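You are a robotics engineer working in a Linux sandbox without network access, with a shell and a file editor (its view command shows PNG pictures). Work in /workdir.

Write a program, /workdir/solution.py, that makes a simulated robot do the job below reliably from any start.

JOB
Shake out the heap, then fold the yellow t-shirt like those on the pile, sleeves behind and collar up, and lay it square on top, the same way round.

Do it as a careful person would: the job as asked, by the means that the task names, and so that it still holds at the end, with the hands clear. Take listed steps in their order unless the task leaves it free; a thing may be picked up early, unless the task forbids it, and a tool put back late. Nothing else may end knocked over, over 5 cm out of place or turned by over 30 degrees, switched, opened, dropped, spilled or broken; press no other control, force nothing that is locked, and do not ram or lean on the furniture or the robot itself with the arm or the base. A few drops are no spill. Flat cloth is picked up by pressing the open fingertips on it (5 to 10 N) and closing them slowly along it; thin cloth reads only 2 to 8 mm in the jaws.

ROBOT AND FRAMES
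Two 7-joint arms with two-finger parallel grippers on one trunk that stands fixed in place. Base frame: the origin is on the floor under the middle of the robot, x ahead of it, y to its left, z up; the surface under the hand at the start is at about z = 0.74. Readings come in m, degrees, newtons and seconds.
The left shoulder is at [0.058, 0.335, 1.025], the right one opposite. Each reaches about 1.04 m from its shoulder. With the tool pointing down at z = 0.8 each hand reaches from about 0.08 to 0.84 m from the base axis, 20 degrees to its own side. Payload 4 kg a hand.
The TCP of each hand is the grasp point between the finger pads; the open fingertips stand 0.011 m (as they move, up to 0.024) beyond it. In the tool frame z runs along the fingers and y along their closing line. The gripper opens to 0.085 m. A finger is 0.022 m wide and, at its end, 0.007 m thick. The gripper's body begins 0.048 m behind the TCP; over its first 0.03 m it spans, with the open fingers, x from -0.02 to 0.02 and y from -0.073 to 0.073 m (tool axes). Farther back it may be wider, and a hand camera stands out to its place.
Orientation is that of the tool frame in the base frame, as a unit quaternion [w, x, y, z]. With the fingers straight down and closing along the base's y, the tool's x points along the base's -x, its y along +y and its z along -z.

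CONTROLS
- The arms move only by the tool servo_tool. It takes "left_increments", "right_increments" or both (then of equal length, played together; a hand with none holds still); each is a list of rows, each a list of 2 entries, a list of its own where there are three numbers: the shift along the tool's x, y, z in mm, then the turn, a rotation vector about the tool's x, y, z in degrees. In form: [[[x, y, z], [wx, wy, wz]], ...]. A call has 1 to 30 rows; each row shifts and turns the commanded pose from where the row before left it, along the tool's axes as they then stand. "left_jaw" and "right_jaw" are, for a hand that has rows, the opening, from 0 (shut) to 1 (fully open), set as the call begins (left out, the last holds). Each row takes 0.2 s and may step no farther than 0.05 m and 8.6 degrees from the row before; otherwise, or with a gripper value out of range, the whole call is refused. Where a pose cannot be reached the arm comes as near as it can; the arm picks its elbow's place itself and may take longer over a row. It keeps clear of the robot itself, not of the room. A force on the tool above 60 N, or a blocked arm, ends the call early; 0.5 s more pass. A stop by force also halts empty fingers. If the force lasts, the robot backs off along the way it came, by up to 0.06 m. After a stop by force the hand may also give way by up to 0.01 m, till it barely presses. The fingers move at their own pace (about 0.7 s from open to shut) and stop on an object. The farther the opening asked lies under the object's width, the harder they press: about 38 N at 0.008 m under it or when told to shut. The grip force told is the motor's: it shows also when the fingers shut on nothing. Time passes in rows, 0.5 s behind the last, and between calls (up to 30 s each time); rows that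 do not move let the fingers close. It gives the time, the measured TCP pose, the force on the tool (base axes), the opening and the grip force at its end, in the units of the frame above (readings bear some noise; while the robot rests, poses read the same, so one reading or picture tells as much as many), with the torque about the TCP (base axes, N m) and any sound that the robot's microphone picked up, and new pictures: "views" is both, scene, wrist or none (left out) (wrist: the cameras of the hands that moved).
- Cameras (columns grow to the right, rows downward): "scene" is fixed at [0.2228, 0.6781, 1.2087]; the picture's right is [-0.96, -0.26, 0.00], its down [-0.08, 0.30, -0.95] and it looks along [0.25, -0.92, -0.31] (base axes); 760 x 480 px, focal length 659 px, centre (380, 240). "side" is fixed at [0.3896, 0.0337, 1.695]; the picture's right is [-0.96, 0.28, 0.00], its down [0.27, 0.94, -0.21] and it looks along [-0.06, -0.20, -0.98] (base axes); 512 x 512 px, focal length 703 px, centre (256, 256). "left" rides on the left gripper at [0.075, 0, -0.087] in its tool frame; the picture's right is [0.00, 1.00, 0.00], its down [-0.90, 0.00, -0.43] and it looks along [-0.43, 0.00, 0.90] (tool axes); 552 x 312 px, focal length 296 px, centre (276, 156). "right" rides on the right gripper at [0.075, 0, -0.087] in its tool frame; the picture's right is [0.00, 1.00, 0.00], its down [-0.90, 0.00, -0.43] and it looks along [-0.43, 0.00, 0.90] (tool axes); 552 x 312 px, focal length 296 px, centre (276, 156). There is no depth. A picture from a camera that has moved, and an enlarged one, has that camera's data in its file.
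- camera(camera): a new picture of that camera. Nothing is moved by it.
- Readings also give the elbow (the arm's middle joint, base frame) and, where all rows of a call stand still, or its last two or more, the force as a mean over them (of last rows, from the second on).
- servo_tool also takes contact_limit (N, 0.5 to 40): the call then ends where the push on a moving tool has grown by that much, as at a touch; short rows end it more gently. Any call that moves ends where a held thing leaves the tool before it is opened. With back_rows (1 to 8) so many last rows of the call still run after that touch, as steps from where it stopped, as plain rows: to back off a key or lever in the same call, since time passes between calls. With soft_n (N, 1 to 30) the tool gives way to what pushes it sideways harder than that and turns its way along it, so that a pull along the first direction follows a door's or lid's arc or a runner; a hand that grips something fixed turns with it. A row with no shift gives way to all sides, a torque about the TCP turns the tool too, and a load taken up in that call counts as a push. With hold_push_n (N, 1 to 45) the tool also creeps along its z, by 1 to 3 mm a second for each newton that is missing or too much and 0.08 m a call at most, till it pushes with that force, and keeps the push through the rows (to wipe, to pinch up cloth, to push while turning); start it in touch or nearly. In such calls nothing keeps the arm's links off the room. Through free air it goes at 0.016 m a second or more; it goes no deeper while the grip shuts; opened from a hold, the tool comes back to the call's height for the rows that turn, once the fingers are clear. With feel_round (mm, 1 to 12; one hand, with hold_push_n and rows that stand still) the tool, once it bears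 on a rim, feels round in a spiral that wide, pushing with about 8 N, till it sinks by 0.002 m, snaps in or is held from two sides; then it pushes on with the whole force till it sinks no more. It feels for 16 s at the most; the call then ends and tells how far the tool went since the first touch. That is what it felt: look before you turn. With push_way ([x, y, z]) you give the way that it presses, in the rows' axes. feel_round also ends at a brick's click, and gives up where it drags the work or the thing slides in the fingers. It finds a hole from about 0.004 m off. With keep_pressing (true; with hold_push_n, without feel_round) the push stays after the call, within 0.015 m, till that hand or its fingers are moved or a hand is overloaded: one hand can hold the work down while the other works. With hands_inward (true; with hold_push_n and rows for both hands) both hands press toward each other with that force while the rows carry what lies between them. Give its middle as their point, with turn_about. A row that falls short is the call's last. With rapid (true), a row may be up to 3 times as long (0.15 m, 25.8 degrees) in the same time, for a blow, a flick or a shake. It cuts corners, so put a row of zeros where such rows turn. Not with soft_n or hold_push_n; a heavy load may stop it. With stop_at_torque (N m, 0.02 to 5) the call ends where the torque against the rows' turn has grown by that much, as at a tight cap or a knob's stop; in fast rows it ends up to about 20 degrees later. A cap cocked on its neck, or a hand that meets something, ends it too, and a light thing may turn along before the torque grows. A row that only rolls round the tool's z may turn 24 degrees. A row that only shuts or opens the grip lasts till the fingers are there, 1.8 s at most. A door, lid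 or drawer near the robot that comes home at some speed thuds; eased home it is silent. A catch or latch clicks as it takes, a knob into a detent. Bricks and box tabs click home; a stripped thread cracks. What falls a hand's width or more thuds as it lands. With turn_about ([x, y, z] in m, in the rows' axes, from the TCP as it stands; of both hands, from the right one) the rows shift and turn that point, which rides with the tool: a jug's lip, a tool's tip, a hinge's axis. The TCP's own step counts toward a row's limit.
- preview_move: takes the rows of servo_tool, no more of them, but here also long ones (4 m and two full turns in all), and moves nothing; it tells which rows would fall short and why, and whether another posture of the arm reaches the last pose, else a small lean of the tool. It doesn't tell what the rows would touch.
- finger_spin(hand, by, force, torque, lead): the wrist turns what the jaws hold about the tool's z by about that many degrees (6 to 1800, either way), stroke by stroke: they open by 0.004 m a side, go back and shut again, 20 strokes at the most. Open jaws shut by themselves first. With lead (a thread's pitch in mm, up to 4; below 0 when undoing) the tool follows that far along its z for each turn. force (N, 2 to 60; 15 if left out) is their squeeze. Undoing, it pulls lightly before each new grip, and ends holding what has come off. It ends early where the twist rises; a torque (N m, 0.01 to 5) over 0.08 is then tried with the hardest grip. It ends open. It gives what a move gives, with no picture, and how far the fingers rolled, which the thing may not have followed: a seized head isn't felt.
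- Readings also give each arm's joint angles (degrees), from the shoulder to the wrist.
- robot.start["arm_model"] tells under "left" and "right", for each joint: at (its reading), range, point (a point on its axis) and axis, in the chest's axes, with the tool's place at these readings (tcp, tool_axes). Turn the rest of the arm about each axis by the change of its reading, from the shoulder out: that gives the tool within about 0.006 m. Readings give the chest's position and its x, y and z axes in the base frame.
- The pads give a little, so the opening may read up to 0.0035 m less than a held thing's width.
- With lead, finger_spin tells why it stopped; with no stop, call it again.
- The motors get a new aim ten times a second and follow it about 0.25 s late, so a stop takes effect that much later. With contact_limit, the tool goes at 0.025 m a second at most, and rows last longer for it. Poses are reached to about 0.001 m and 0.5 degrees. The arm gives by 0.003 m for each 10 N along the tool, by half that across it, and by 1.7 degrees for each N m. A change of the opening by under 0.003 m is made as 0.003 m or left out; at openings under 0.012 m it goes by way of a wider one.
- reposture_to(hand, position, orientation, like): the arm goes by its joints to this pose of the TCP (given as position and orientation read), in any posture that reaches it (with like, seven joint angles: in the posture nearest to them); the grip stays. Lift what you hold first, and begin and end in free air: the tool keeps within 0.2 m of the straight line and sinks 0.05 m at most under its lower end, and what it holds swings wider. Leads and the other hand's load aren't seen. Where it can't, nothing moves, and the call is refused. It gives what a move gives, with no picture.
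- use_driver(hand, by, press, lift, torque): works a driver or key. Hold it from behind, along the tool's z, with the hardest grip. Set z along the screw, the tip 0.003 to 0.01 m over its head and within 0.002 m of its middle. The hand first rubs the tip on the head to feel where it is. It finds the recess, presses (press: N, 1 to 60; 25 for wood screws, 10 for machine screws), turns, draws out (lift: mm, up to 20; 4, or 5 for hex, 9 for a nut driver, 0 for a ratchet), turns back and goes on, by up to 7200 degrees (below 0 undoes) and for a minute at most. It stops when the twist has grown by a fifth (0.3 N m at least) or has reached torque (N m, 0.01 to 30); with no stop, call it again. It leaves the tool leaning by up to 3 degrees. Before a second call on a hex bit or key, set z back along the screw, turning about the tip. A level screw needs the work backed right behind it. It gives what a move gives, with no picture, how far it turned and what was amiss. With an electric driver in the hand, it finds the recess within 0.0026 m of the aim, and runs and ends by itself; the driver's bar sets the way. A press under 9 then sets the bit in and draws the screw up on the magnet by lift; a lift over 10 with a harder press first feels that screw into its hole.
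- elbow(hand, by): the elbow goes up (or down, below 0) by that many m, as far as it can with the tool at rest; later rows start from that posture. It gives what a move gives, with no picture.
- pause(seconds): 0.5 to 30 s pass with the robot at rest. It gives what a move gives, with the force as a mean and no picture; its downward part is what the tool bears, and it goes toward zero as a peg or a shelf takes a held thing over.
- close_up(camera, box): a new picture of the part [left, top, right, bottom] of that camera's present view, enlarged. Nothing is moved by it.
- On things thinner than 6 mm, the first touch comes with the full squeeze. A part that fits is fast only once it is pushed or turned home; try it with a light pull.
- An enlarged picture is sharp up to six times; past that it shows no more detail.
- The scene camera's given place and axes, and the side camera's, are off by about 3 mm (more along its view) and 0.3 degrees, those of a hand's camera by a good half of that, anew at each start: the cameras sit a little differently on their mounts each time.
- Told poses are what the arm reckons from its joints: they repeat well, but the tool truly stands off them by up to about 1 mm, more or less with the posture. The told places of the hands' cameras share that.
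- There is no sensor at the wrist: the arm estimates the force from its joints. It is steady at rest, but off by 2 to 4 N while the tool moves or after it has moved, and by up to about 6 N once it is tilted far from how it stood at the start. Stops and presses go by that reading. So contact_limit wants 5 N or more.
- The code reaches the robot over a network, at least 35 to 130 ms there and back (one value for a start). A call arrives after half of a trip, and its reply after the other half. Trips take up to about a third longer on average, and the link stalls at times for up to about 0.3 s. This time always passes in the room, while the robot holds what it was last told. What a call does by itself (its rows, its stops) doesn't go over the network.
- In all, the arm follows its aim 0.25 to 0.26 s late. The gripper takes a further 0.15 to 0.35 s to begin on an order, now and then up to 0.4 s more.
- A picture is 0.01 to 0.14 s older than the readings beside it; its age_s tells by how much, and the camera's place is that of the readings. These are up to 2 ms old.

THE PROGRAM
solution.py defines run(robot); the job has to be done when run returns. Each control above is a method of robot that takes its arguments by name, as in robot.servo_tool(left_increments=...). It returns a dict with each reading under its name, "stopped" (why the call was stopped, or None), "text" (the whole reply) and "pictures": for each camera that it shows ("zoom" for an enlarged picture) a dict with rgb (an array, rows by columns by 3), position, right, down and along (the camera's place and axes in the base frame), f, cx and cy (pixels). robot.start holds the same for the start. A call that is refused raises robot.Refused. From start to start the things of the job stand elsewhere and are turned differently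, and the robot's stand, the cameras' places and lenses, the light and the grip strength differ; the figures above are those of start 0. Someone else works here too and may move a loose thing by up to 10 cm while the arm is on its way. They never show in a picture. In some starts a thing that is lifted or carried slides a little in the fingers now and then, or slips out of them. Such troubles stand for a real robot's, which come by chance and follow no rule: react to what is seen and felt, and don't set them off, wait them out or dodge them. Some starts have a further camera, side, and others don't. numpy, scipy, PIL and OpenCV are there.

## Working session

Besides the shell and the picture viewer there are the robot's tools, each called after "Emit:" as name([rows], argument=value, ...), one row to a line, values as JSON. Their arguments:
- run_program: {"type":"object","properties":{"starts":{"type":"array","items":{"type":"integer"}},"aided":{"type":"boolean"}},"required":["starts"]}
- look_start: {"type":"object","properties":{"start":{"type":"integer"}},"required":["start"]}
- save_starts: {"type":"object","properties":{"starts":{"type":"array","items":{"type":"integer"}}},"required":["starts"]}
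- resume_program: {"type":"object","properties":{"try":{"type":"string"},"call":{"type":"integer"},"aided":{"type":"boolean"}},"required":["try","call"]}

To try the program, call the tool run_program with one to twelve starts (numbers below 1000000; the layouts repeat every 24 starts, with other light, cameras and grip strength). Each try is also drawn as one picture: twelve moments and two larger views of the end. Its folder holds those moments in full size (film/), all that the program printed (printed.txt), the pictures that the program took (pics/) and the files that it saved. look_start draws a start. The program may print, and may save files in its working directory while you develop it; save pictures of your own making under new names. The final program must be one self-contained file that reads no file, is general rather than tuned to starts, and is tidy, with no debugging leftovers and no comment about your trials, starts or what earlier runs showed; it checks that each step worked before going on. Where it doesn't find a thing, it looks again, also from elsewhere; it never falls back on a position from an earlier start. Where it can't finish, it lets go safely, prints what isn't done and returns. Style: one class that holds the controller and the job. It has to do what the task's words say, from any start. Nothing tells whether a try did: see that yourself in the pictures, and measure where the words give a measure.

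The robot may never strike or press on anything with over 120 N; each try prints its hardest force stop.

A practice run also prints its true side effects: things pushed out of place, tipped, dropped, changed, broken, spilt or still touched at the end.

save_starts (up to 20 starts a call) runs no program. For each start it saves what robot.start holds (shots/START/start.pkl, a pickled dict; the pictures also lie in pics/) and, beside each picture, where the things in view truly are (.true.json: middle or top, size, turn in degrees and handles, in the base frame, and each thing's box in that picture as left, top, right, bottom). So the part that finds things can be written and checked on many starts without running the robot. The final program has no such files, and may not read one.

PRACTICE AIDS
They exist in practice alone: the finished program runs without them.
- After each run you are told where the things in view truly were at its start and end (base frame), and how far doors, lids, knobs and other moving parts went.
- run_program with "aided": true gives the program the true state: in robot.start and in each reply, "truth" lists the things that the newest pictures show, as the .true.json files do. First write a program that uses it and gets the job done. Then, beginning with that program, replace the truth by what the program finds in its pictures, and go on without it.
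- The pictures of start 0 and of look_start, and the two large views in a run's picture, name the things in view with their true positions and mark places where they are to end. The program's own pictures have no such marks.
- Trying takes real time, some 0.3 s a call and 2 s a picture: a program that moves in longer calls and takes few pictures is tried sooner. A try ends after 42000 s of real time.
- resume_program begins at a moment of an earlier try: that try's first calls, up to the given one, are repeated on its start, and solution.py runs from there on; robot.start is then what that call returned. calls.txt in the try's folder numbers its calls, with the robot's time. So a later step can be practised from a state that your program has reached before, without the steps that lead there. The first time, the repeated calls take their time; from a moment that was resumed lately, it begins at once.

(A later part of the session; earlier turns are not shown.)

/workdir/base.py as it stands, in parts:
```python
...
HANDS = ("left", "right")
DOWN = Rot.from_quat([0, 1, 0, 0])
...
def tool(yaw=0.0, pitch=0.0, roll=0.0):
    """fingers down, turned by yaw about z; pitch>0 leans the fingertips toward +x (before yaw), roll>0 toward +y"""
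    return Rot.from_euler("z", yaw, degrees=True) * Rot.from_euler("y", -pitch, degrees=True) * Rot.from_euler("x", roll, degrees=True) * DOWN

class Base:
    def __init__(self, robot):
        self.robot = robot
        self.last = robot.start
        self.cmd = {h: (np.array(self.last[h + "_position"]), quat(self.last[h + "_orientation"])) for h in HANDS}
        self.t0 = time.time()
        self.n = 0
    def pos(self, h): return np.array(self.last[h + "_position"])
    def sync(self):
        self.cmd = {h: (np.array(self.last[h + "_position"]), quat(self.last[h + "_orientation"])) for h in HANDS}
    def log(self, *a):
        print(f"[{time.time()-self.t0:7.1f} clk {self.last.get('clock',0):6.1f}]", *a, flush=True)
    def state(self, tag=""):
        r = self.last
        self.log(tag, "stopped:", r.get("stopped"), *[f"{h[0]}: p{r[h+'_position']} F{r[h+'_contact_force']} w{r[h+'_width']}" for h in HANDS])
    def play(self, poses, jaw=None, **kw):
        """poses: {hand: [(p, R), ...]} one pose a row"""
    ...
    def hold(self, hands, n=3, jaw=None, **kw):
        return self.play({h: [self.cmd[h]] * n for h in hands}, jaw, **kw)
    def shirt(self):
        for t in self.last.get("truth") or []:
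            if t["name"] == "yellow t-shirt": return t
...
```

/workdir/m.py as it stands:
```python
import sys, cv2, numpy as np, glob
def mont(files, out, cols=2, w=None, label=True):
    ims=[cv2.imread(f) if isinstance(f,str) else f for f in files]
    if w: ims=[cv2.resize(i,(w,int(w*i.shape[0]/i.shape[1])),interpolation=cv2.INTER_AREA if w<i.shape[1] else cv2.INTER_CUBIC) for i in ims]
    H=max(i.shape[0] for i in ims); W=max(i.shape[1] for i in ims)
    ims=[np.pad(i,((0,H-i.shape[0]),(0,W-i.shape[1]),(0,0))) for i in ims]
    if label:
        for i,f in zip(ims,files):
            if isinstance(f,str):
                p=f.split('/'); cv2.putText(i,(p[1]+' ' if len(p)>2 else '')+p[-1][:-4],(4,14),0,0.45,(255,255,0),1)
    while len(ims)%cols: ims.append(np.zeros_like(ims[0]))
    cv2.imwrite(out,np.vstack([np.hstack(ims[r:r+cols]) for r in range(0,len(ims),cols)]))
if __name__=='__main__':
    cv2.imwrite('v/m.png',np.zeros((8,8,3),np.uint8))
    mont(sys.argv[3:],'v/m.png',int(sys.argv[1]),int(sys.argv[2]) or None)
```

View /workdir/v/m.png

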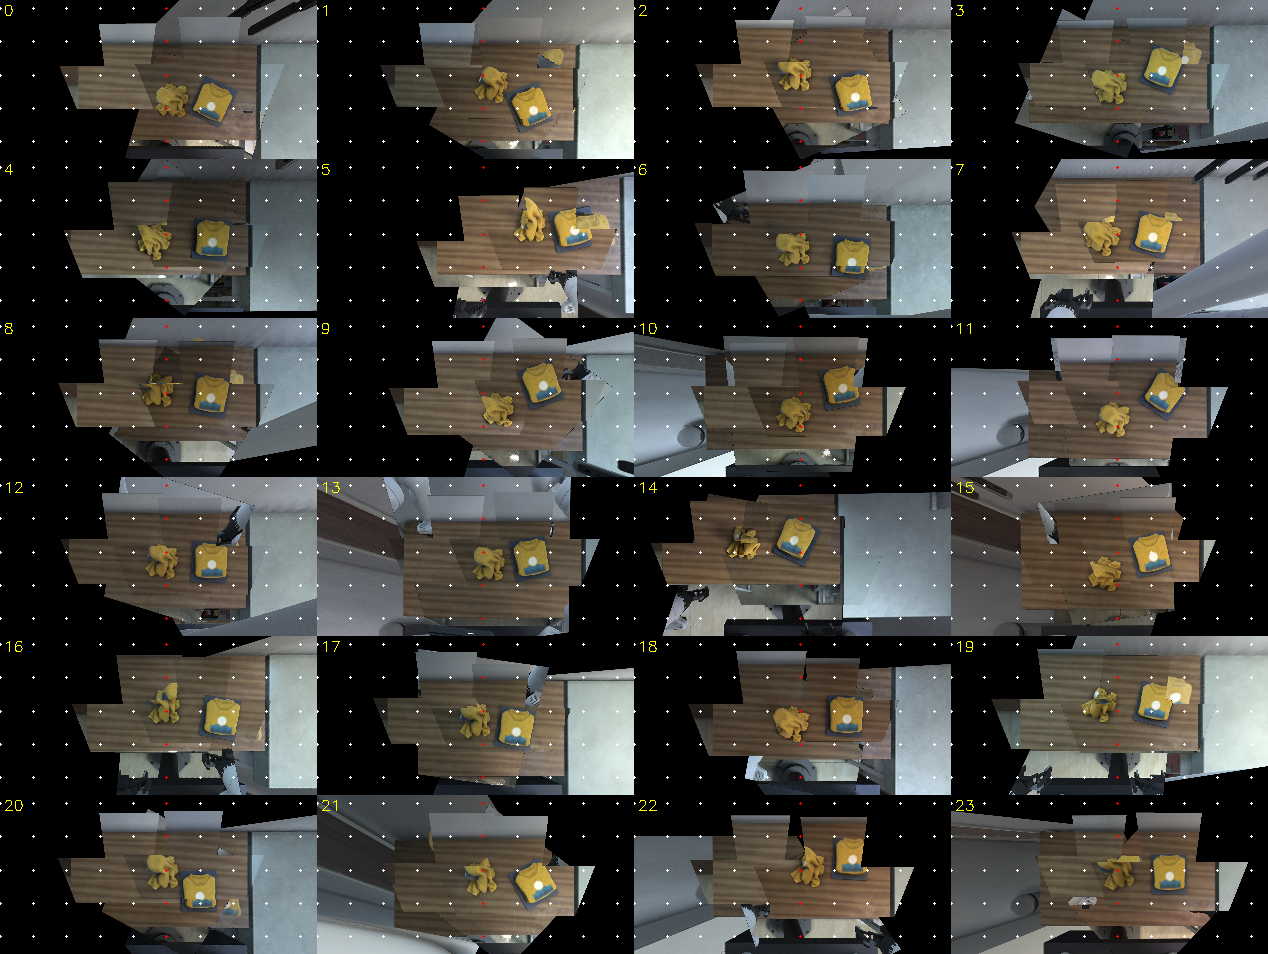

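```bash
cd /workdir; cat >> base.py <<'EOF'
    def natural(self, h, p, yaw, least=0.0):
        S = np.array([0.058, 0.335 if h == "left" else -0.335, 1.025])
        d = np.asarray(p, float) - S
        r = np.hypot(d[0], d[1]); out = d[:2] / r
        lean = np.radians(np.arange(least, 85.0, 0.25))
        wr, wz = r - 0.31 * np.sin(lean), d[2] + 0.31 * np.cos(lean)
        D = np.hypot(wr, wz)
        fore = np.arctan2(wz, wr) - np.arccos(np.clip((D * D + 0.314 ** 2 - 0.421 ** 2) / (2 * D * 0.314), -1, 1))
        q6 = fore + np.pi / 2 - lean
        bad = np.maximum(D - 0.715, 0) + np.maximum(q6 - np.radians(106), 0) * 0.1
        a = lean[np.argmin(bad)]
        return Rot.from_rotvec(a * np.array([out[1], -out[0], 0])) * tool(yaw)
    def go(self, goals, step=0.045, jaw=None, **kw):
        """goals: {hand: [(p, yaw), ...]}, equal counts"""
        poses = {h: [] for h in goals}
        cur = {h: (self.cmd[h][0], self.yaw[h], self.cmd[h][1]) for h in goals}
        for k in range(len(next(iter(goals.values())))):
            n = 1
            for h in goals:
                q, y = goals[h][k]; y = cur[h][1] if y is None else y
                n = max(n, int(np.ceil(np.linalg.norm(np.asarray(q) - cur[h][0]) / step)), int(np.ceil(abs(y - cur[h][1]) / 8.3)))
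            while True:
                seg = {}
                for h in goals:
                    q, y = goals[h][k]; p0, y0, R0 = cur[h]; y = y0 if y is None else y
                    off = (R0 * self.natural(h, p0, y0).inv()).as_rotvec()
                    seg[h] = [(p0 + (np.asarray(q) - p0) * t, Rot.from_rotvec(off * (1 - t)) * self.natural(h, p0 + (np.asarray(q) - p0) * t, y0 + (y - y0) * t)) for t in np.arange(1, n + 1) / n]
                worst = max(np.degrees((a.inv() * b).magnitude()) for h in goals for a, b in zip([cur[h][2]] + [s[1] for s in seg[h]], [s[1] for s in seg[h]]))
                if worst < (8.5 if not kw.get("rapid") else 25): break
                n += 1
            for h in goals:
                poses[h] += seg[h]
                q, y = goals[h][k]
                cur[h] = (np.asarray(q, float), cur[h][1] if y is None else y, seg[h][-1][1])
        for h in goals: self.yaw[h] = cur[h][1]
        r = self.play(poses, jaw, **kw)
        for k in r:
            if "reach" in k: self.log("!!", k, r[k]); self.sync()
        return r
    def grab(self, goals, opening=0.7, push=7):
        hs = list(goals)
        self.go({h: [([g[0][0], g[0][1], 0.82], g[1]), ([g[0][0], g[0][1], 0.766], g[1])] for h, g in goals.items()}, jaw={h: opening for h in hs})
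        self.hold(hs, 3, hold_push_n=push); self.sync(); self.state("pressed")
        self.hold(hs, 4, jaw={h: 0 for h in hs}, hold_push_n=push); self.sync(); self.state("shut")
    def shake(self, hs, amp=0.07, times=2):
        poses = {}
        for h in hs:
            p, R = self.cmd[h]
            poses[h] = [(p - [0, 0, amp], R), (p, R)] * times
        return self.play(poses, rapid=True)

def project(c, P):
    d = P - c["position"]; w = d @ c["along"]; w = np.where(w > 1e-3, w, np.nan)
    return np.stack([c["cx"] + c["f"] * (d @ c["right"]) / w, c["cy"] + c["f"] * (d @ c["down"]) / w], -1)
RES = 0.002
GX, GY = np.meshgrid(np.arange(1.0, 0.15, -RES), np.arange(1.0, -0.8, -RES), indexing="ij")
def ortho(c, z=0.745):
    uv = np.nan_to_num(project(c, np.stack([GX, GY, GX * 0 + z], -1)), nan=-9).astype(np.float32) - 0.5
    return cv2.remap(c["rgb"], uv[..., 0], uv[..., 1], cv2.INTER_LINEAR)
def yellow(img):
    a = cv2.GaussianBlur(img.astype(np.float32), (0, 0), 0.8) + 2
    return (np.log(a[..., 1] / a[..., 2]) > 0.5) & (a[..., 1] > 25)
def blob_points(mask, near):
    n, lab, st, _ = cv2.connectedComponentsWithStats(cv2.morphologyEx(mask.astype(np.uint8), cv2.MORPH_OPEN, np.ones((3, 3))))
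    best = min((i for i in range(1, n) if st[i, 4] > 300), key=lambda i: np.hypot(GX[lab == i] - near[0], GY[lab == i] - near[1]).min())
    return np.stack([GX[lab == best], GY[lab == best]], 1)
EOF
python3 - <<'EOF'
s=open('/workdir/base.py').read()
s=s.replace("        self.n = 0\n","""        self.n = 0
        self.yaw = {}
        for h in HANDS:
            R = self.cmd[h][1]; z = R.apply([0, 0, 1]); ax = np.cross(z, [0, 0, -1])
            U = Rot.from_rotvec(ax / (np.linalg.norm(ax) + 1e-12) * np.arccos(np.clip(-z[2], -1, 1))) * R
            y = np.degrees((U * DOWN.inv()).as_rotvec()[2])
            self.yaw[h] = (y + 45) % 360 - 45 if h == "left" else (y + 315) % 360 - 315
""")
open('/workdir/base.py','w').write(s)
EOF
cat > exp3.py <<'EOF'
def tail(b, h, near, u):
    pts = blob_points(yellow(ortho(b.last["pictures"][h])), near)
    s = pts @ u
    tip = pts[s > s.max() - 0.035].mean(0)
    b.log("tail", tip.round(3), "end", s.max().round(3), b.shirt())
    return tip
def run(robot):
    b = Base(robot)
    th = robot.start["truth"]
    t = [t for t in th if t["name"] == "yellow t-shirt"][0]
    py = [t for t in th if "folded" in t["name"]][0]["centre"][1]
    y0 = py + 0.22
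    c = np.array(t["centre"])
    b.go({"left": [([c[0], c[1], 0.95], 90), ([c[0], c[1], 0.81], 90)], "right": [([0.45, y0 - 0.25, 1.1], -45), ([0.45, y0 - 0.25, 1.1], -90)]})
    b.hold(["left"], 3, jaw={"left": 0}); b.state("top")
    b.go({"left": [([c[0], c[1], 0.95], 90), ([0.5, y0 + 0.08, 1.2], 90)]})
    b.shake(["left"]); b.state("hung")
    b.go({"left": [([0.5, y0 + 0.45, 0.9], 90)], "right": [([0.5, y0 + 0.12, 1.05], -90)]}, views="both")
    g = tail(b, "right", [0.5, y0 + 0.2], np.array([0, -1.0]))
    b.grab({"right": (g, -90)})
    b.go({"left": [([0.5, y0 + 0.55, 1.0], 90), ([0.45, y0 + 0.6, 1.1], 90)], "right": [([g[0], g[1], 0.9], -90), ([0.5, y0 + 0.3, 1.3], -90)]}, jaw={"left": 1})
    b.shake(["right"]); b.state("hung")
    b.go({"right": [([0.5, y0 - 0.08, 0.95], -90)], "left": [([0.5, y0 + 0.3, 1.05], 90)]}, views="both")
    g = tail(b, "left", [0.5, y0 + 0.2], np.array([0, 1.0]))
    b.grab({"left": (g, 90)})
    yc = y0 + 0.25
    b.go({"left": [([0.6, yc + 0.19, 1.15], 90)], "right": [([0.6, yc - 0.19, 1.15], -90)]}, views="both"); b.state("both"); print(b.shirt())
    for w in [0.21, 0.225]:
        b.go({"left": [([0.6, yc + w, 1.15], 90)], "right": [([0.6, yc - w, 1.15], -90)]}); b.state(f"w {w}")
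        if abs(b.last["left_contact_force"][1] - b.last["right_contact_force"][1]) > 6: break
    b.shake(HANDS)
    robot.camera(camera="scene")
    b.go({"left": [([0.62, yc + w, 1.05], 90), ([0.33, yc + w, 0.79], 90)], "right": [([0.62, yc - w, 1.05], -90), ([0.33, yc - w, 0.79], -90)]}, views="both"); b.state("laid"); print(b.shirt())
    robot.camera(camera="side")
EOF
cat base.py exp3.py > solution.py
```

```text
(no output)
```

Emit:
run_program(starts=[13,4,18], aided=true)

```text
start 13: the program ran to its end; ended at 51 s after 21 calls; force stops 0; side effects: child tee is still touched; picture: runs/006_start13/film.png
truly, at the start (base frame, m): yellow t-shirt middle [0.531, -0.044, 0.774], its own corners (two of the hem, then the upper outer ends) [[0.43, -0.069, 0.742], [0.524, -0.076, 0.741], [0.609, -0.102, 0.743], [0.491, 0.052, 0.741]], the middle of its top edge [0.627, 0.002, 0.751], 23% lying open; folded yellow t-shirt middle [0.558, -0.279, 0.778], turned -79.0 degrees; folded yellow t-shirt middle [0.56, -0.272, 0.758], turned -81.0 degrees; pile board middle [0.561, -0.276, 0.744], turned -80.0 degrees
truly, at the end (base frame, m): yellow t-shirt middle [0.405, 0.385, 0.768], its own corners (two of the hem, then the upper outer ends) [[0.493, 0.312, 0.742], [0.459, 0.357, 0.754], [0.466, 0.42, 0.757], [0.486, 0.425, 0.742]], the middle of its top edge [0.402, 0.459, 0.761], 21% lying open; folded yellow t-shirt middle [0.585, -0.271, 0.758], turned -79.0 degrees; folded yellow t-shirt middle [0.583, -0.278, 0.778], turned -77.0 degrees; pile board middle [0.586, -0.276, 0.744], turned -78.0 degrees
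truly, parts that move: room door lever turns from 0 (shut) to 40 (open) degrees: -0 at the start, -0 to -0 on the way, -0 at the end
7, 0.741], [0.425, 0.413, 0.741]], 'lies_open': 0.13, 'neck': [0.484, 0.476, 0.752]}
[  224.2 clk   19.9] pressed stopped: None l: p[0.4996, 0.3906, 0.9002] F[-0.8, 0.6, -2.1] w0.0096 r: p[0.5941, -0.3789, 0.7679] F[-1.2, -0.7, 1.9] w0.0542
[  265.6 clk   22.7] shut stopped: None l: p[0.4996, 0.3906, 0.9002] F[0.0, 0.7, -1.2] w0.0096 r: p[0.5946, -0.3784, 0.7716] F[-0.2, -0.5, 5.9] w0.0
[  287.7 clk   25.5] hung stopped: None l: p[0.4996, 0.4419, 0.9509] F[-0.5, -0.1, -0.3] w0.0853 r: p[0.5943, -0.3787, 0.8339] F[-1.1, -0.7, 0.6] w0.0
[  293.1 clk   28.2] tail [0.515 0.531] end 0.552 {'name': 'yellow t-shirt', 'centre': [0.498, 0.447, 0.767], 'corners': [[0.399, 0.456, 0.75], [0.497, 0.334, 0.746], [0.573, 0.374, 0.784], [0.513, 0.524, 0.787]], 'top_z': 0.824, 'own_corners': [[0.471, 0.358, 0.743], [0.514, 0.405, 0.741], [0.539, 0.431, 0.741], [0.414, 0.451, 0.741]], 'lies_open': 0.2, 'neck': [0.493, 0.497, 0.696]}
[  312.0 clk   32.2] pressed stopped: None l: p[0.5156, 0.531, 0.7585] F[0.4, 0.5, 1.1] w0.0592 r: p[0.5006, -0.1394, 0.9488] F[-0.7, -0.3, 0.6] w0.0
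[  380.5 clk   38.4] shut stopped: None l: p[0.5155, 0.5308, 0.7034] F[-0.5, 0.0, 0.4] w0.0037 r: p[0.5006, -0.1394, 0.9488] F[-0.9, -0.2, 0.6] w0.0
[  417.0 clk   42.0] both stopped: None l: p[0.5975, 0.3811, 1.1498] F[-1.0, 0.1, -0.5] w0.0037 r: p[0.5986, 0.0009, 1.1508] F[-1.1, 0.1, 0.1] w0.0
{'name': 'yellow t-shirt', 'centre': [0.589, 0.355, 1.053], 'corners': [[0.518, 0.392, 1.006], [0.56, 0.27, 0.933], [0.67, 0.32, 0.992], [0.563, 0.437, 0.976]], 'top_z': 1.176, 'own_corners': [[0.555, 0.277, 0.926], [0.586, 0.326, 0.996], [0.637, 0.366, 1.011], [0.55, 0.381, 0.922]], 'lies_open': 0.15, 'neck': [0.626, 0.384, 1.026]}
[  429.5 clk   43.5] w 0.21 stopped: None l: p[0.5976, 0.3996, 1.1502] F[-0.7, 0.9, -1.5] w0.0037 r: p[0.5986, -0.0188, 1.1502] F[-2.2, 0.3, 0.7] w0.0
[  435.9 clk   44.3] w 0.225 stopped: None l: p[0.5979, 0.4153, 1.1502] F[-1.6, 0.6, -0.3] w0.0037 r: p[0.5988, -0.0331, 1.1511] F[-2.0, 2.3, 0.3] w0.0
[  499.9 clk   50.4] laid stopped: None l: p[0.3301, 0.4165, 0.7886] F[0.3, -0.4, -1.5] w0.0037 r: p[0.3307, -0.0337, 0.7901] F[-1.3, 0.1, -0.7] w0.0
{'name': 'yellow t-shirt', 'centre': [0.405, 0.385, 0.768], 'corners': [[0.31, 0.38, 0.779], [0.479, 0.285, 0.748], [0.49, 0.439, 0.747], [0.395, 0.475, 0.757]], 'top_z': 0.834, 'own_corners': [[0.493, 0.312, 0.742], [0.459, 0.357, 0.754], [0.466, 0.42, 0.757], [0.486, 0.425, 0.742]], 'lies_open': 0.21, 'neck': [0.402, 0.459, 0.761]}

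start 4: the program ran to its end; ended at 47 s after 21 calls; force stops 0; side effects: child tee is still touched; picture: runs/006_start4/film.png
truly, at the start (base frame, m): yellow t-shirt middle [0.555, 0.062, 0.774], its own corners (two of the hem, then the upper outer ends) [[0.453, 0.084, 0.742], [0.535, 0.036, 0.741], [0.601, -0.024, 0.743], [0.561, 0.166, 0.741]], the middle of its top edge [0.662, 0.062, 0.751], 23% lying open; folded yellow t-shirt middle [0.566, -0.266, 0.778], turned -95.0 degrees; folded yellow t-shirt middle [0.569, -0.263, 0.758], turned -96.0 degrees; pile board middle [0.57, -0.264, 0.744], turned -95.0 degrees
truly, at the end (base frame, m): yellow t-shirt middle [0.45, 0.405, 0.756], its own corners (two of the hem, then the upper outer ends) [[0.604, 0.361, 0.743], [0.635, 0.412, 0.745], [0.513, 0.436, 0.741], [0.428, 0.395, 0.741]], the middle of its top edge [0.338, 0.448, 0.754], 36% lying open; folded yellow t-shirt middle [0.589, -0.26, 0.778], turned -91.0 degrees; folded yellow t-shirt middle [0.594, -0.26, 0.758], turned -94.0 degrees; pile board middle [0.594, -0.263, 0.744], turned -94.0 degrees
.522, 0.351, 0.741], [0.466, 0.31, 0.745]], 'lies_open': 0.15, 'neck': [0.481, 0.478, 0.742]}
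[  225.6 clk   19.7] pressed stopped: None l: p[0.4992, 0.4029, 0.8995] F[1.3, 0.5, -0.3] w0.0073 r: p[0.5838, -0.3658, 0.7665] F[0.0, 0.3, 7.1] w0.0605
[  264.2 clk   22.1] shut stopped: None l: p[0.4992, 0.4029, 0.8995] F[1.0, 0.7, -0.4] w0.0073 r: p[0.5844, -0.365, 0.7715] F[1.0, 0.3, 6.7] w0.0
[  290.8 clk   25.5] hung stopped: None l: p[0.5007, 0.4549, 0.9511] F[-0.2, -0.2, 1.4] w0.0853 r: p[0.5835, -0.3656, 0.8317] F[1.7, 0.3, -0.2] w0.0
[  298.3 clk   28.3] tail [0.459 0.532] end 0.552 {'name': 'yellow t-shirt', 'centre': [0.504, 0.443, 0.768], 'corners': [[0.425, 0.389, 0.75], [0.531, 0.347, 0.77], [0.568, 0.496, 0.77], [0.465, 0.564, 0.744]], 'top_z': 0.827, 'own_corners': [[0.458, 0.382, 0.747], [0.515, 0.423, 0.753], [0.537, 0.412, 0.741], [0.478, 0.375, 0.741]], 'lies_open': 0.2, 'neck': [0.485, 0.552, 0.742]}
[  323.5 clk   32.5] pressed stopped: None l: p[0.4591, 0.5323, 0.7657] F[-1.0, 1.6, 6.4] w0.0605 r: p[0.5005, -0.1267, 0.9502] F[0.7, 0.6, -0.3] w0.0
[  362.6 clk   35.4] shut stopped: None l: p[0.4606, 0.5326, 0.7709] F[-0.2, 1.1, 6.2] w0.0053 r: p[0.5005, -0.1267, 0.9502] F[0.9, 0.5, -0.1] w0.0
[  402.6 clk   38.8] both stopped: None l: p[0.5996, 0.3946, 1.1469] F[-0.8, -0.7, 0.4] w0.0053 r: p[0.5996, 0.0154, 1.1508] F[1.8, 1.1, 0.2] w0.0
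{'name': 'yellow t-shirt', 'centre': [0.608, 0.368, 1.004], 'corners': [[0.532, 0.342, 1.009], [0.605, 0.276, 0.883], [0.665, 0.413, 0.953], [0.645, 0.458, 0.952]], 'top_z': 1.147, 'own_corners': [[0.592, 0.325, 0.856], [0.639, 0.357, 0.828], [0.606, 0.395, 0.926], [0.549, 0.363, 0.977]], 'lies_open': 0.12, 'neck': [0.608, 0.414, 1.111]}
[  412.4 clk   39.8] w 0.21 stopped: None l: p[0.6005, 0.4148, 1.1464] F[-1.4, -0.4, 1.9] w0.0053 r: p[0.5993, -0.0048, 1.1496] F[1.2, 1.3, -0.4] w0.0
[  422.4 clk   40.9] w 0.225 stopped: None l: p[0.5997, 0.4293, 1.1459] F[-0.9, -1.7, 1.1] w0.0053 r: p[0.5989, -0.0205, 1.1504] F[1.8, 0.5, 0.2] w0.0
[  485.9 clk   46.6] laid stopped: None l: p[0.3278, 0.4289, 0.7884] F[-0.2, 0.1, 1.8] w0.0053 r: p[0.3289, -0.0204, 0.7904] F[0.7, 1.2, 1.1] w0.0
{'name': 'yellow t-shirt', 'centre': [0.45, 0.405, 0.756], 'corners': [[0.318, 0.393, 0.775], [0.588, 0.317, 0.746], [0.637, 0.41, 0.755], [0.454, 0.51, 0.747]], 'top_z': 0.792, 'own_corners': [[0.604, 0.361, 0.743], [0.635, 0.412, 0.745], [0.513, 0.436, 0.741], [0.428, 0.395, 0.741]], 'lies_open': 0.36, 'neck': [0.338, 0.448, 0.754]}

start 18: the program ran to its end; ended at 47 s after 21 calls; force stops 0; side effects: child tee is still touched; picture: runs/006_start18/film.png
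truly, at the start (base frame, m): yellow t-shirt middle [0.523, 0.037, 0.774], its own corners (two of the hem, then the upper outer ends) [[0.42, 0.048, 0.742], [0.507, 0.009, 0.741], [0.578, -0.044, 0.743], [0.519, 0.14, 0.741]], the middle of its top edge [0.63, 0.048, 0.751], 23% lying open; folded yellow t-shirt middle [0.567, -0.262, 0.778], turned -91.0 degrees; folded yellow t-shirt middle [0.57, -0.26, 0.758], turned -93.0 degrees; pile board middle [0.57, -0.261, 0.744], turned -92.0 degrees
truly, at the end (base frame, m): yellow t-shirt middle [0.419, 0.395, 0.763], its own corners (two of the hem, then the upper outer ends) [[0.536, 0.307, 0.742], [0.472, 0.359, 0.756], [0.467, 0.464, 0.766], [0.497, 0.43, 0.741]], the middle of its top edge [0.443, 0.458, 0.753], 23% lying open; folded yellow t-shirt middle [0.573, -0.216, 0.758], turned -87.0 degrees; folded yellow t-shirt middle [0.578, -0.256, 0.778], turned -90.0 degrees; pile board middle [0.587, -0.259, 0.744], turned -91.0 degrees
[0.522, 0.372, 0.741], [0.444, 0.328, 0.741]], 'lies_open': 0.15, 'neck': [0.516, 0.483, 0.745]}
[  257.4 clk   20.6] pressed stopped: None l: p[0.4997, 0.4083, 0.9003] F[1.2, -0.5, -1.8] w0.0072 r: p[0.5912, -0.3599, 0.7685] F[-1.3, -1.4, 9.3] w0.052
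[  297.4 clk   23.0] shut stopped: None l: p[0.4998, 0.4083, 0.9003] F[0.5, 0.0, -1.1] w0.0072 r: p[0.5923, -0.3591, 0.7716] F[0.8, 0.3, 6.9] w0.0
[  325.4 clk   26.4] hung stopped: None l: p[0.5001, 0.4588, 0.952] F[0.2, -0.6, -1.5] w0.0852 r: p[0.5897, -0.3587, 0.8318] F[0.2, -0.8, 0.6] w0.0
[  332.0 clk   29.1] tail [0.56  0.536] end 0.556 {'name': 'yellow t-shirt', 'centre': [0.505, 0.457, 0.766], 'corners': [[0.391, 0.438, 0.742], [0.528, 0.367, 0.741], [0.572, 0.51, 0.792], [0.464, 0.549, 0.744]], 'top_z': 0.821, 'own_corners': [[0.471, 0.38, 0.744], [0.499, 0.431, 0.75], [0.536, 0.44, 0.741], [0.462, 0.384, 0.741]], 'lies_open': 0.22, 'neck': [0.522, 0.54, 0.735]}
[  355.5 clk   33.2] pressed stopped: None l: p[0.5613, 0.5362, 0.7605] F[0.7, -0.8, 5.6] w0.06 r: p[0.5004, -0.122, 0.9491] F[0.9, -1.4, 0.5] w0.0
[  382.2 clk   35.4] shut stopped: None l: p[0.561, 0.5372, 0.7655] F[-0.9, -1.6, 7.7] w0.0032 r: p[0.5009, -0.1227, 0.9495] F[0.9, -0.9, 0.0] w0.0
[  415.8 clk   38.8] both stopped: None l: p[0.5983, 0.3954, 1.1454] F[0.2, -1.2, -2.1] w0.0032 r: p[0.5983, 0.0194, 1.151] F[0.2, -2.1, 0.8] w0.0
{'name': 'yellow t-shirt', 'centre': [0.597, 0.364, 1.027], 'corners': [[0.504, 0.365, 0.987], [0.619, 0.261, 0.938], [0.677, 0.349, 0.984], [0.58, 0.451, 0.969]], 'top_z': 1.154, 'own_corners': [[0.606, 0.279, 0.907], [0.602, 0.344, 0.983], [0.649, 0.396, 0.99], [0.548, 0.369, 0.886]], 'lies_open': 0.15, 'neck': [0.607, 0.424, 0.993]}
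[  425.5 clk   40.0] w 0.21 stopped: None l: p[0.5982, 0.4161, 1.1449] F[1.5, -1.4, -1.7] w0.0032 r: p[0.5983, -0.0013, 1.1506] F[0.8, -1.1, 0.1] w0.0
[  433.0 clk   40.9] w 0.225 stopped: None l: p[0.5987, 0.4312, 1.1447] F[0.4, -2.1, -1.8] w0.0032 r: p[0.598, -0.0164, 1.1508] F[1.0, -1.3, -0.6] w0.0
[  492.1 clk   47.0] laid stopped: None l: p[0.3297, 0.4319, 0.7844] F[1.1, -1.7, -1.0] w0.0032 r: p[0.3301, -0.016, 0.7899] F[0.2, -1.1, -0.1] w0.0
{'name': 'yellow t-shirt', 'centre': [0.419, 0.395, 0.763], 'corners': [[0.33, 0.432, 0.76], [0.423, 0.315, 0.755], [0.549, 0.32, 0.751], [0.462, 0.477, 0.764]], 'top_z': 0.81, 'own_corners': [[0.536, 0.307, 0.742], [0.472, 0.359, 0.756], [0.467, 0.464, 0.766], [0.497, 0.43, 0.741]], 'lies_open': 0.23, 'neck': [0.443, 0.458, 0.753]}
```

```bash
cd /workdir; ls runs
```

```text
003_start4
004_start4
005_start4
006_start13
006_start18
006_start4
```

```bash
cd /workdir; grep '^\[' runs/006_start4/printed.txt | cut -c1-330 | head -4; ls runs/006_start4/pics/*.png | tr '\n' ' '; P=runs/006_start4/pics; python3 m.py 3 500 $P/005_right.png $P/005_left.png $P/005_scene.png $P/021_side.png $P/020_left.png runs/006_start13/pics/005_right.png
```

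```text
[   50.5 clk    7.3] top stopped: None l: p[0.5548, 0.0617, 0.8102] F[-0.1, 0.5, 2.3] w0.0073 r: p[0.4501, -0.2959, 1.0998] F[1.7, 0.7, 1.2] w0.0853
[  117.1 clk   12.0] hung stopped: None l: p[0.4992, 0.034, 1.2001] F[0.2, 0.2, 0.6] w0.0073 r: p[0.4501, -0.2958, 1.0997] F[1.2, 0.0, 0.9] w0.0853
[  157.3 clk   14.9] tail [ 0.584 -0.365] end 0.382 {'name': 'yellow t-shirt', 'centre': [0.489, 0.392, 0.812], 'corners': [[0.438, 0.478, 0.746], [0.456, 0.306, 0.749], [0.552, 0.37, 0.742], [0.471, 0.493, 0.745]], 'top_z': 0.924, 'own_corners': [[0.463, 0.329, 0.748], [0.494, 0.383, 0.781], [0.522, 0.351, 0.741], [0.466, 0.31,
[  225.6 clk   19.7] pressed stopped: None l: p[0.4992, 0.4029, 0.8995] F[1.3, 0.5, -0.3] w0.0073 r: p[0.5838, -0.3658, 0.7665] F[0.0, 0.3, 7.1] w0.0605
runs/006_start4/pics/000_left.png runs/006_start4/pics/000_right.png runs/006_start4/pics/000_scene.png runs/006_start4/pics/000_side.png runs/006_start4/pics/006_left.png runs/006_start4/pics/006_right.png runs/006_start4/pics/006_scene.png runs/006_start4/pics/013_left.png runs/006_start4/pics/013_right.png runs/006_start4/pics/013_scene.png runs/006_start4/pics/018_left.png runs/006_start4/pics/018_right.png runs/006_start4/pics/018_scene.png runs/006_start4/pics/022_scene.png runs/006_start4/pics/023_left.png runs/006_start4/pics/023_right.png runs/006_start4/pics/023_scene.png runs/006_start4/pics/024_side.png [ WARN:0@0.010] global loadsave.cpp:275 findDecoder imread_('runs/006_start4/pics/005_right.png'): can't open/read file: check file path/integrity
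[ WARN:0@0.010] global loadsave.cpp:275 findDecoder imread_('runs/006_start4/pics/005_left.png'): can't open/read file: check file path/integrity
[ WARN:0@0.010] global loadsave.cpp:275 findDecoder imread_('runs/006_start4/pics/005_scene.png'): can't open/read file: check file path/integrity
[ WARN:0@0.010] global loadsave.cpp:275 findDecoder imread_('runs/006_start4/pics/021_side.png'): can't open/read file: check file path/integrity
[ WARN:0@0.010] global loadsave.cpp:275 findDecoder imread_('runs/006_start4/pics/020_left.png'): can't open/read file: check file path/integrity
[ WARN:0@0.010] global loadsave.cpp:275 findDecoder imread_('runs/006_start13/pics/005_right.png'): can't open/read file: check file path/integrity
Traceback (most recent call last):
  File "/workdir/m.py", line 15, in <module>
    mont(sys.argv[3:],'v/m.png',int(sys.argv[1]),int(sys.argv[2]) or None)
    ~~~~^^^^^^^^^^^^^^^^^^^^^^^^^^^^^^^^^^^^^^^^^^^^^^^^^^^^^^^^^^^^^^^^^^
  File "/workdir/m.py", line 4, in mont
    if w: ims=[cv2.resize(i,(w,int(w*i.shape[0]/i.shape[1])),interpolation=cv2.INTER_AREA if w<i.shape[1] else cv2.INTER_CUBIC) for i in ims]
                                     ^^^^^^^
AttributeError: 'NoneType' object has no attribute 'shape'
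```

View /workdir/v/m.png

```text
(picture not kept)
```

```bash
cd /workdir; P=runs/006_start4/pics; python3 m.py 3 480 $P/006_right.png $P/006_left.png $P/006_scene.png $P/013_left.png $P/023_left.png $P/023_scene.png
```

```text
(no output)
```

View /workdir/v/m.png

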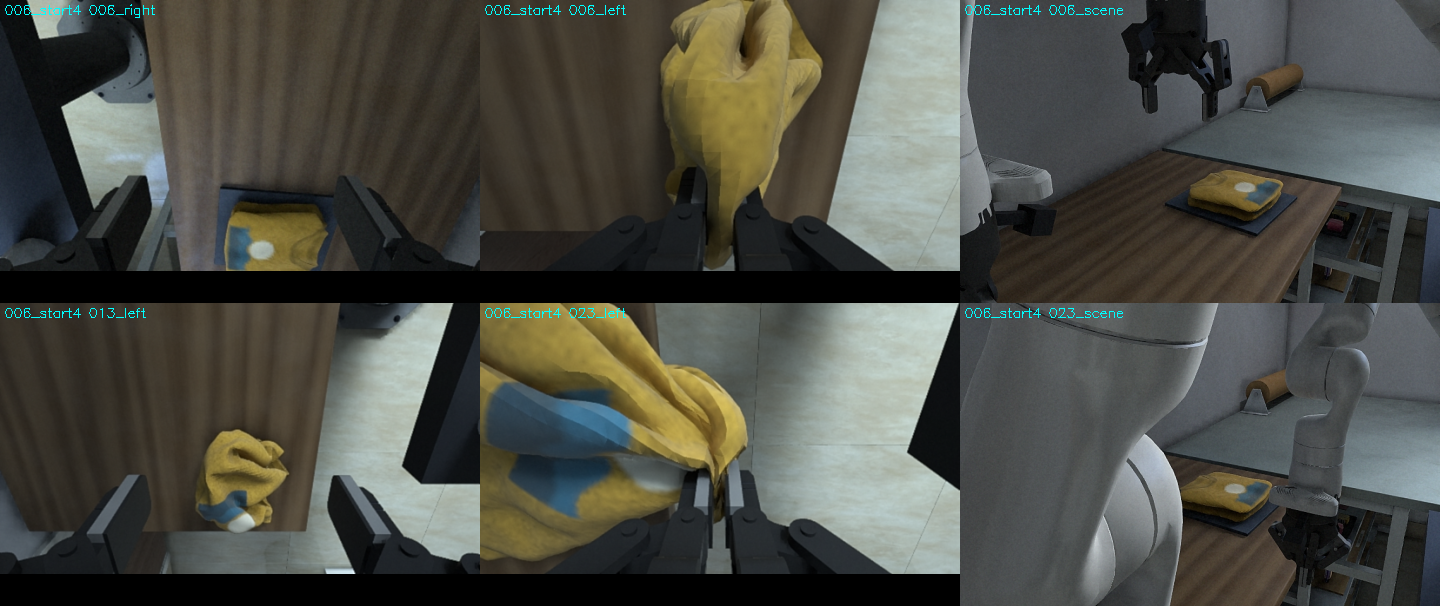

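```bash
cd /workdir; cat > exp4.py <<'EOF'
def run(robot):
    b = Base(robot)
    b.go({"left": [([0.42, 0.28, 1.15], 120), ([0.42, 0.28, 1.3], 180)], "right": [([0.42, -0.28, 1.15], -120), ([0.42, -0.28, 1.3], -180)]}, step=0.1, rapid=True, views="wrist")
    print(b.last["text"])
    th = robot.start["truth"]
    c = [t for t in th if "folded" in t["name"]][0]["centre"]
    b.go({"right": [([c[0] - 0.03, c[1], 1.0], -180)]}, step=0.1, rapid=True, views="wrist")
    b.state("pile")
    b.hold(["right"], 2, views="wrist")
    b.state("pile")
EOF
cat base.py exp4.py > solution.py
```

```text
(no output)
```

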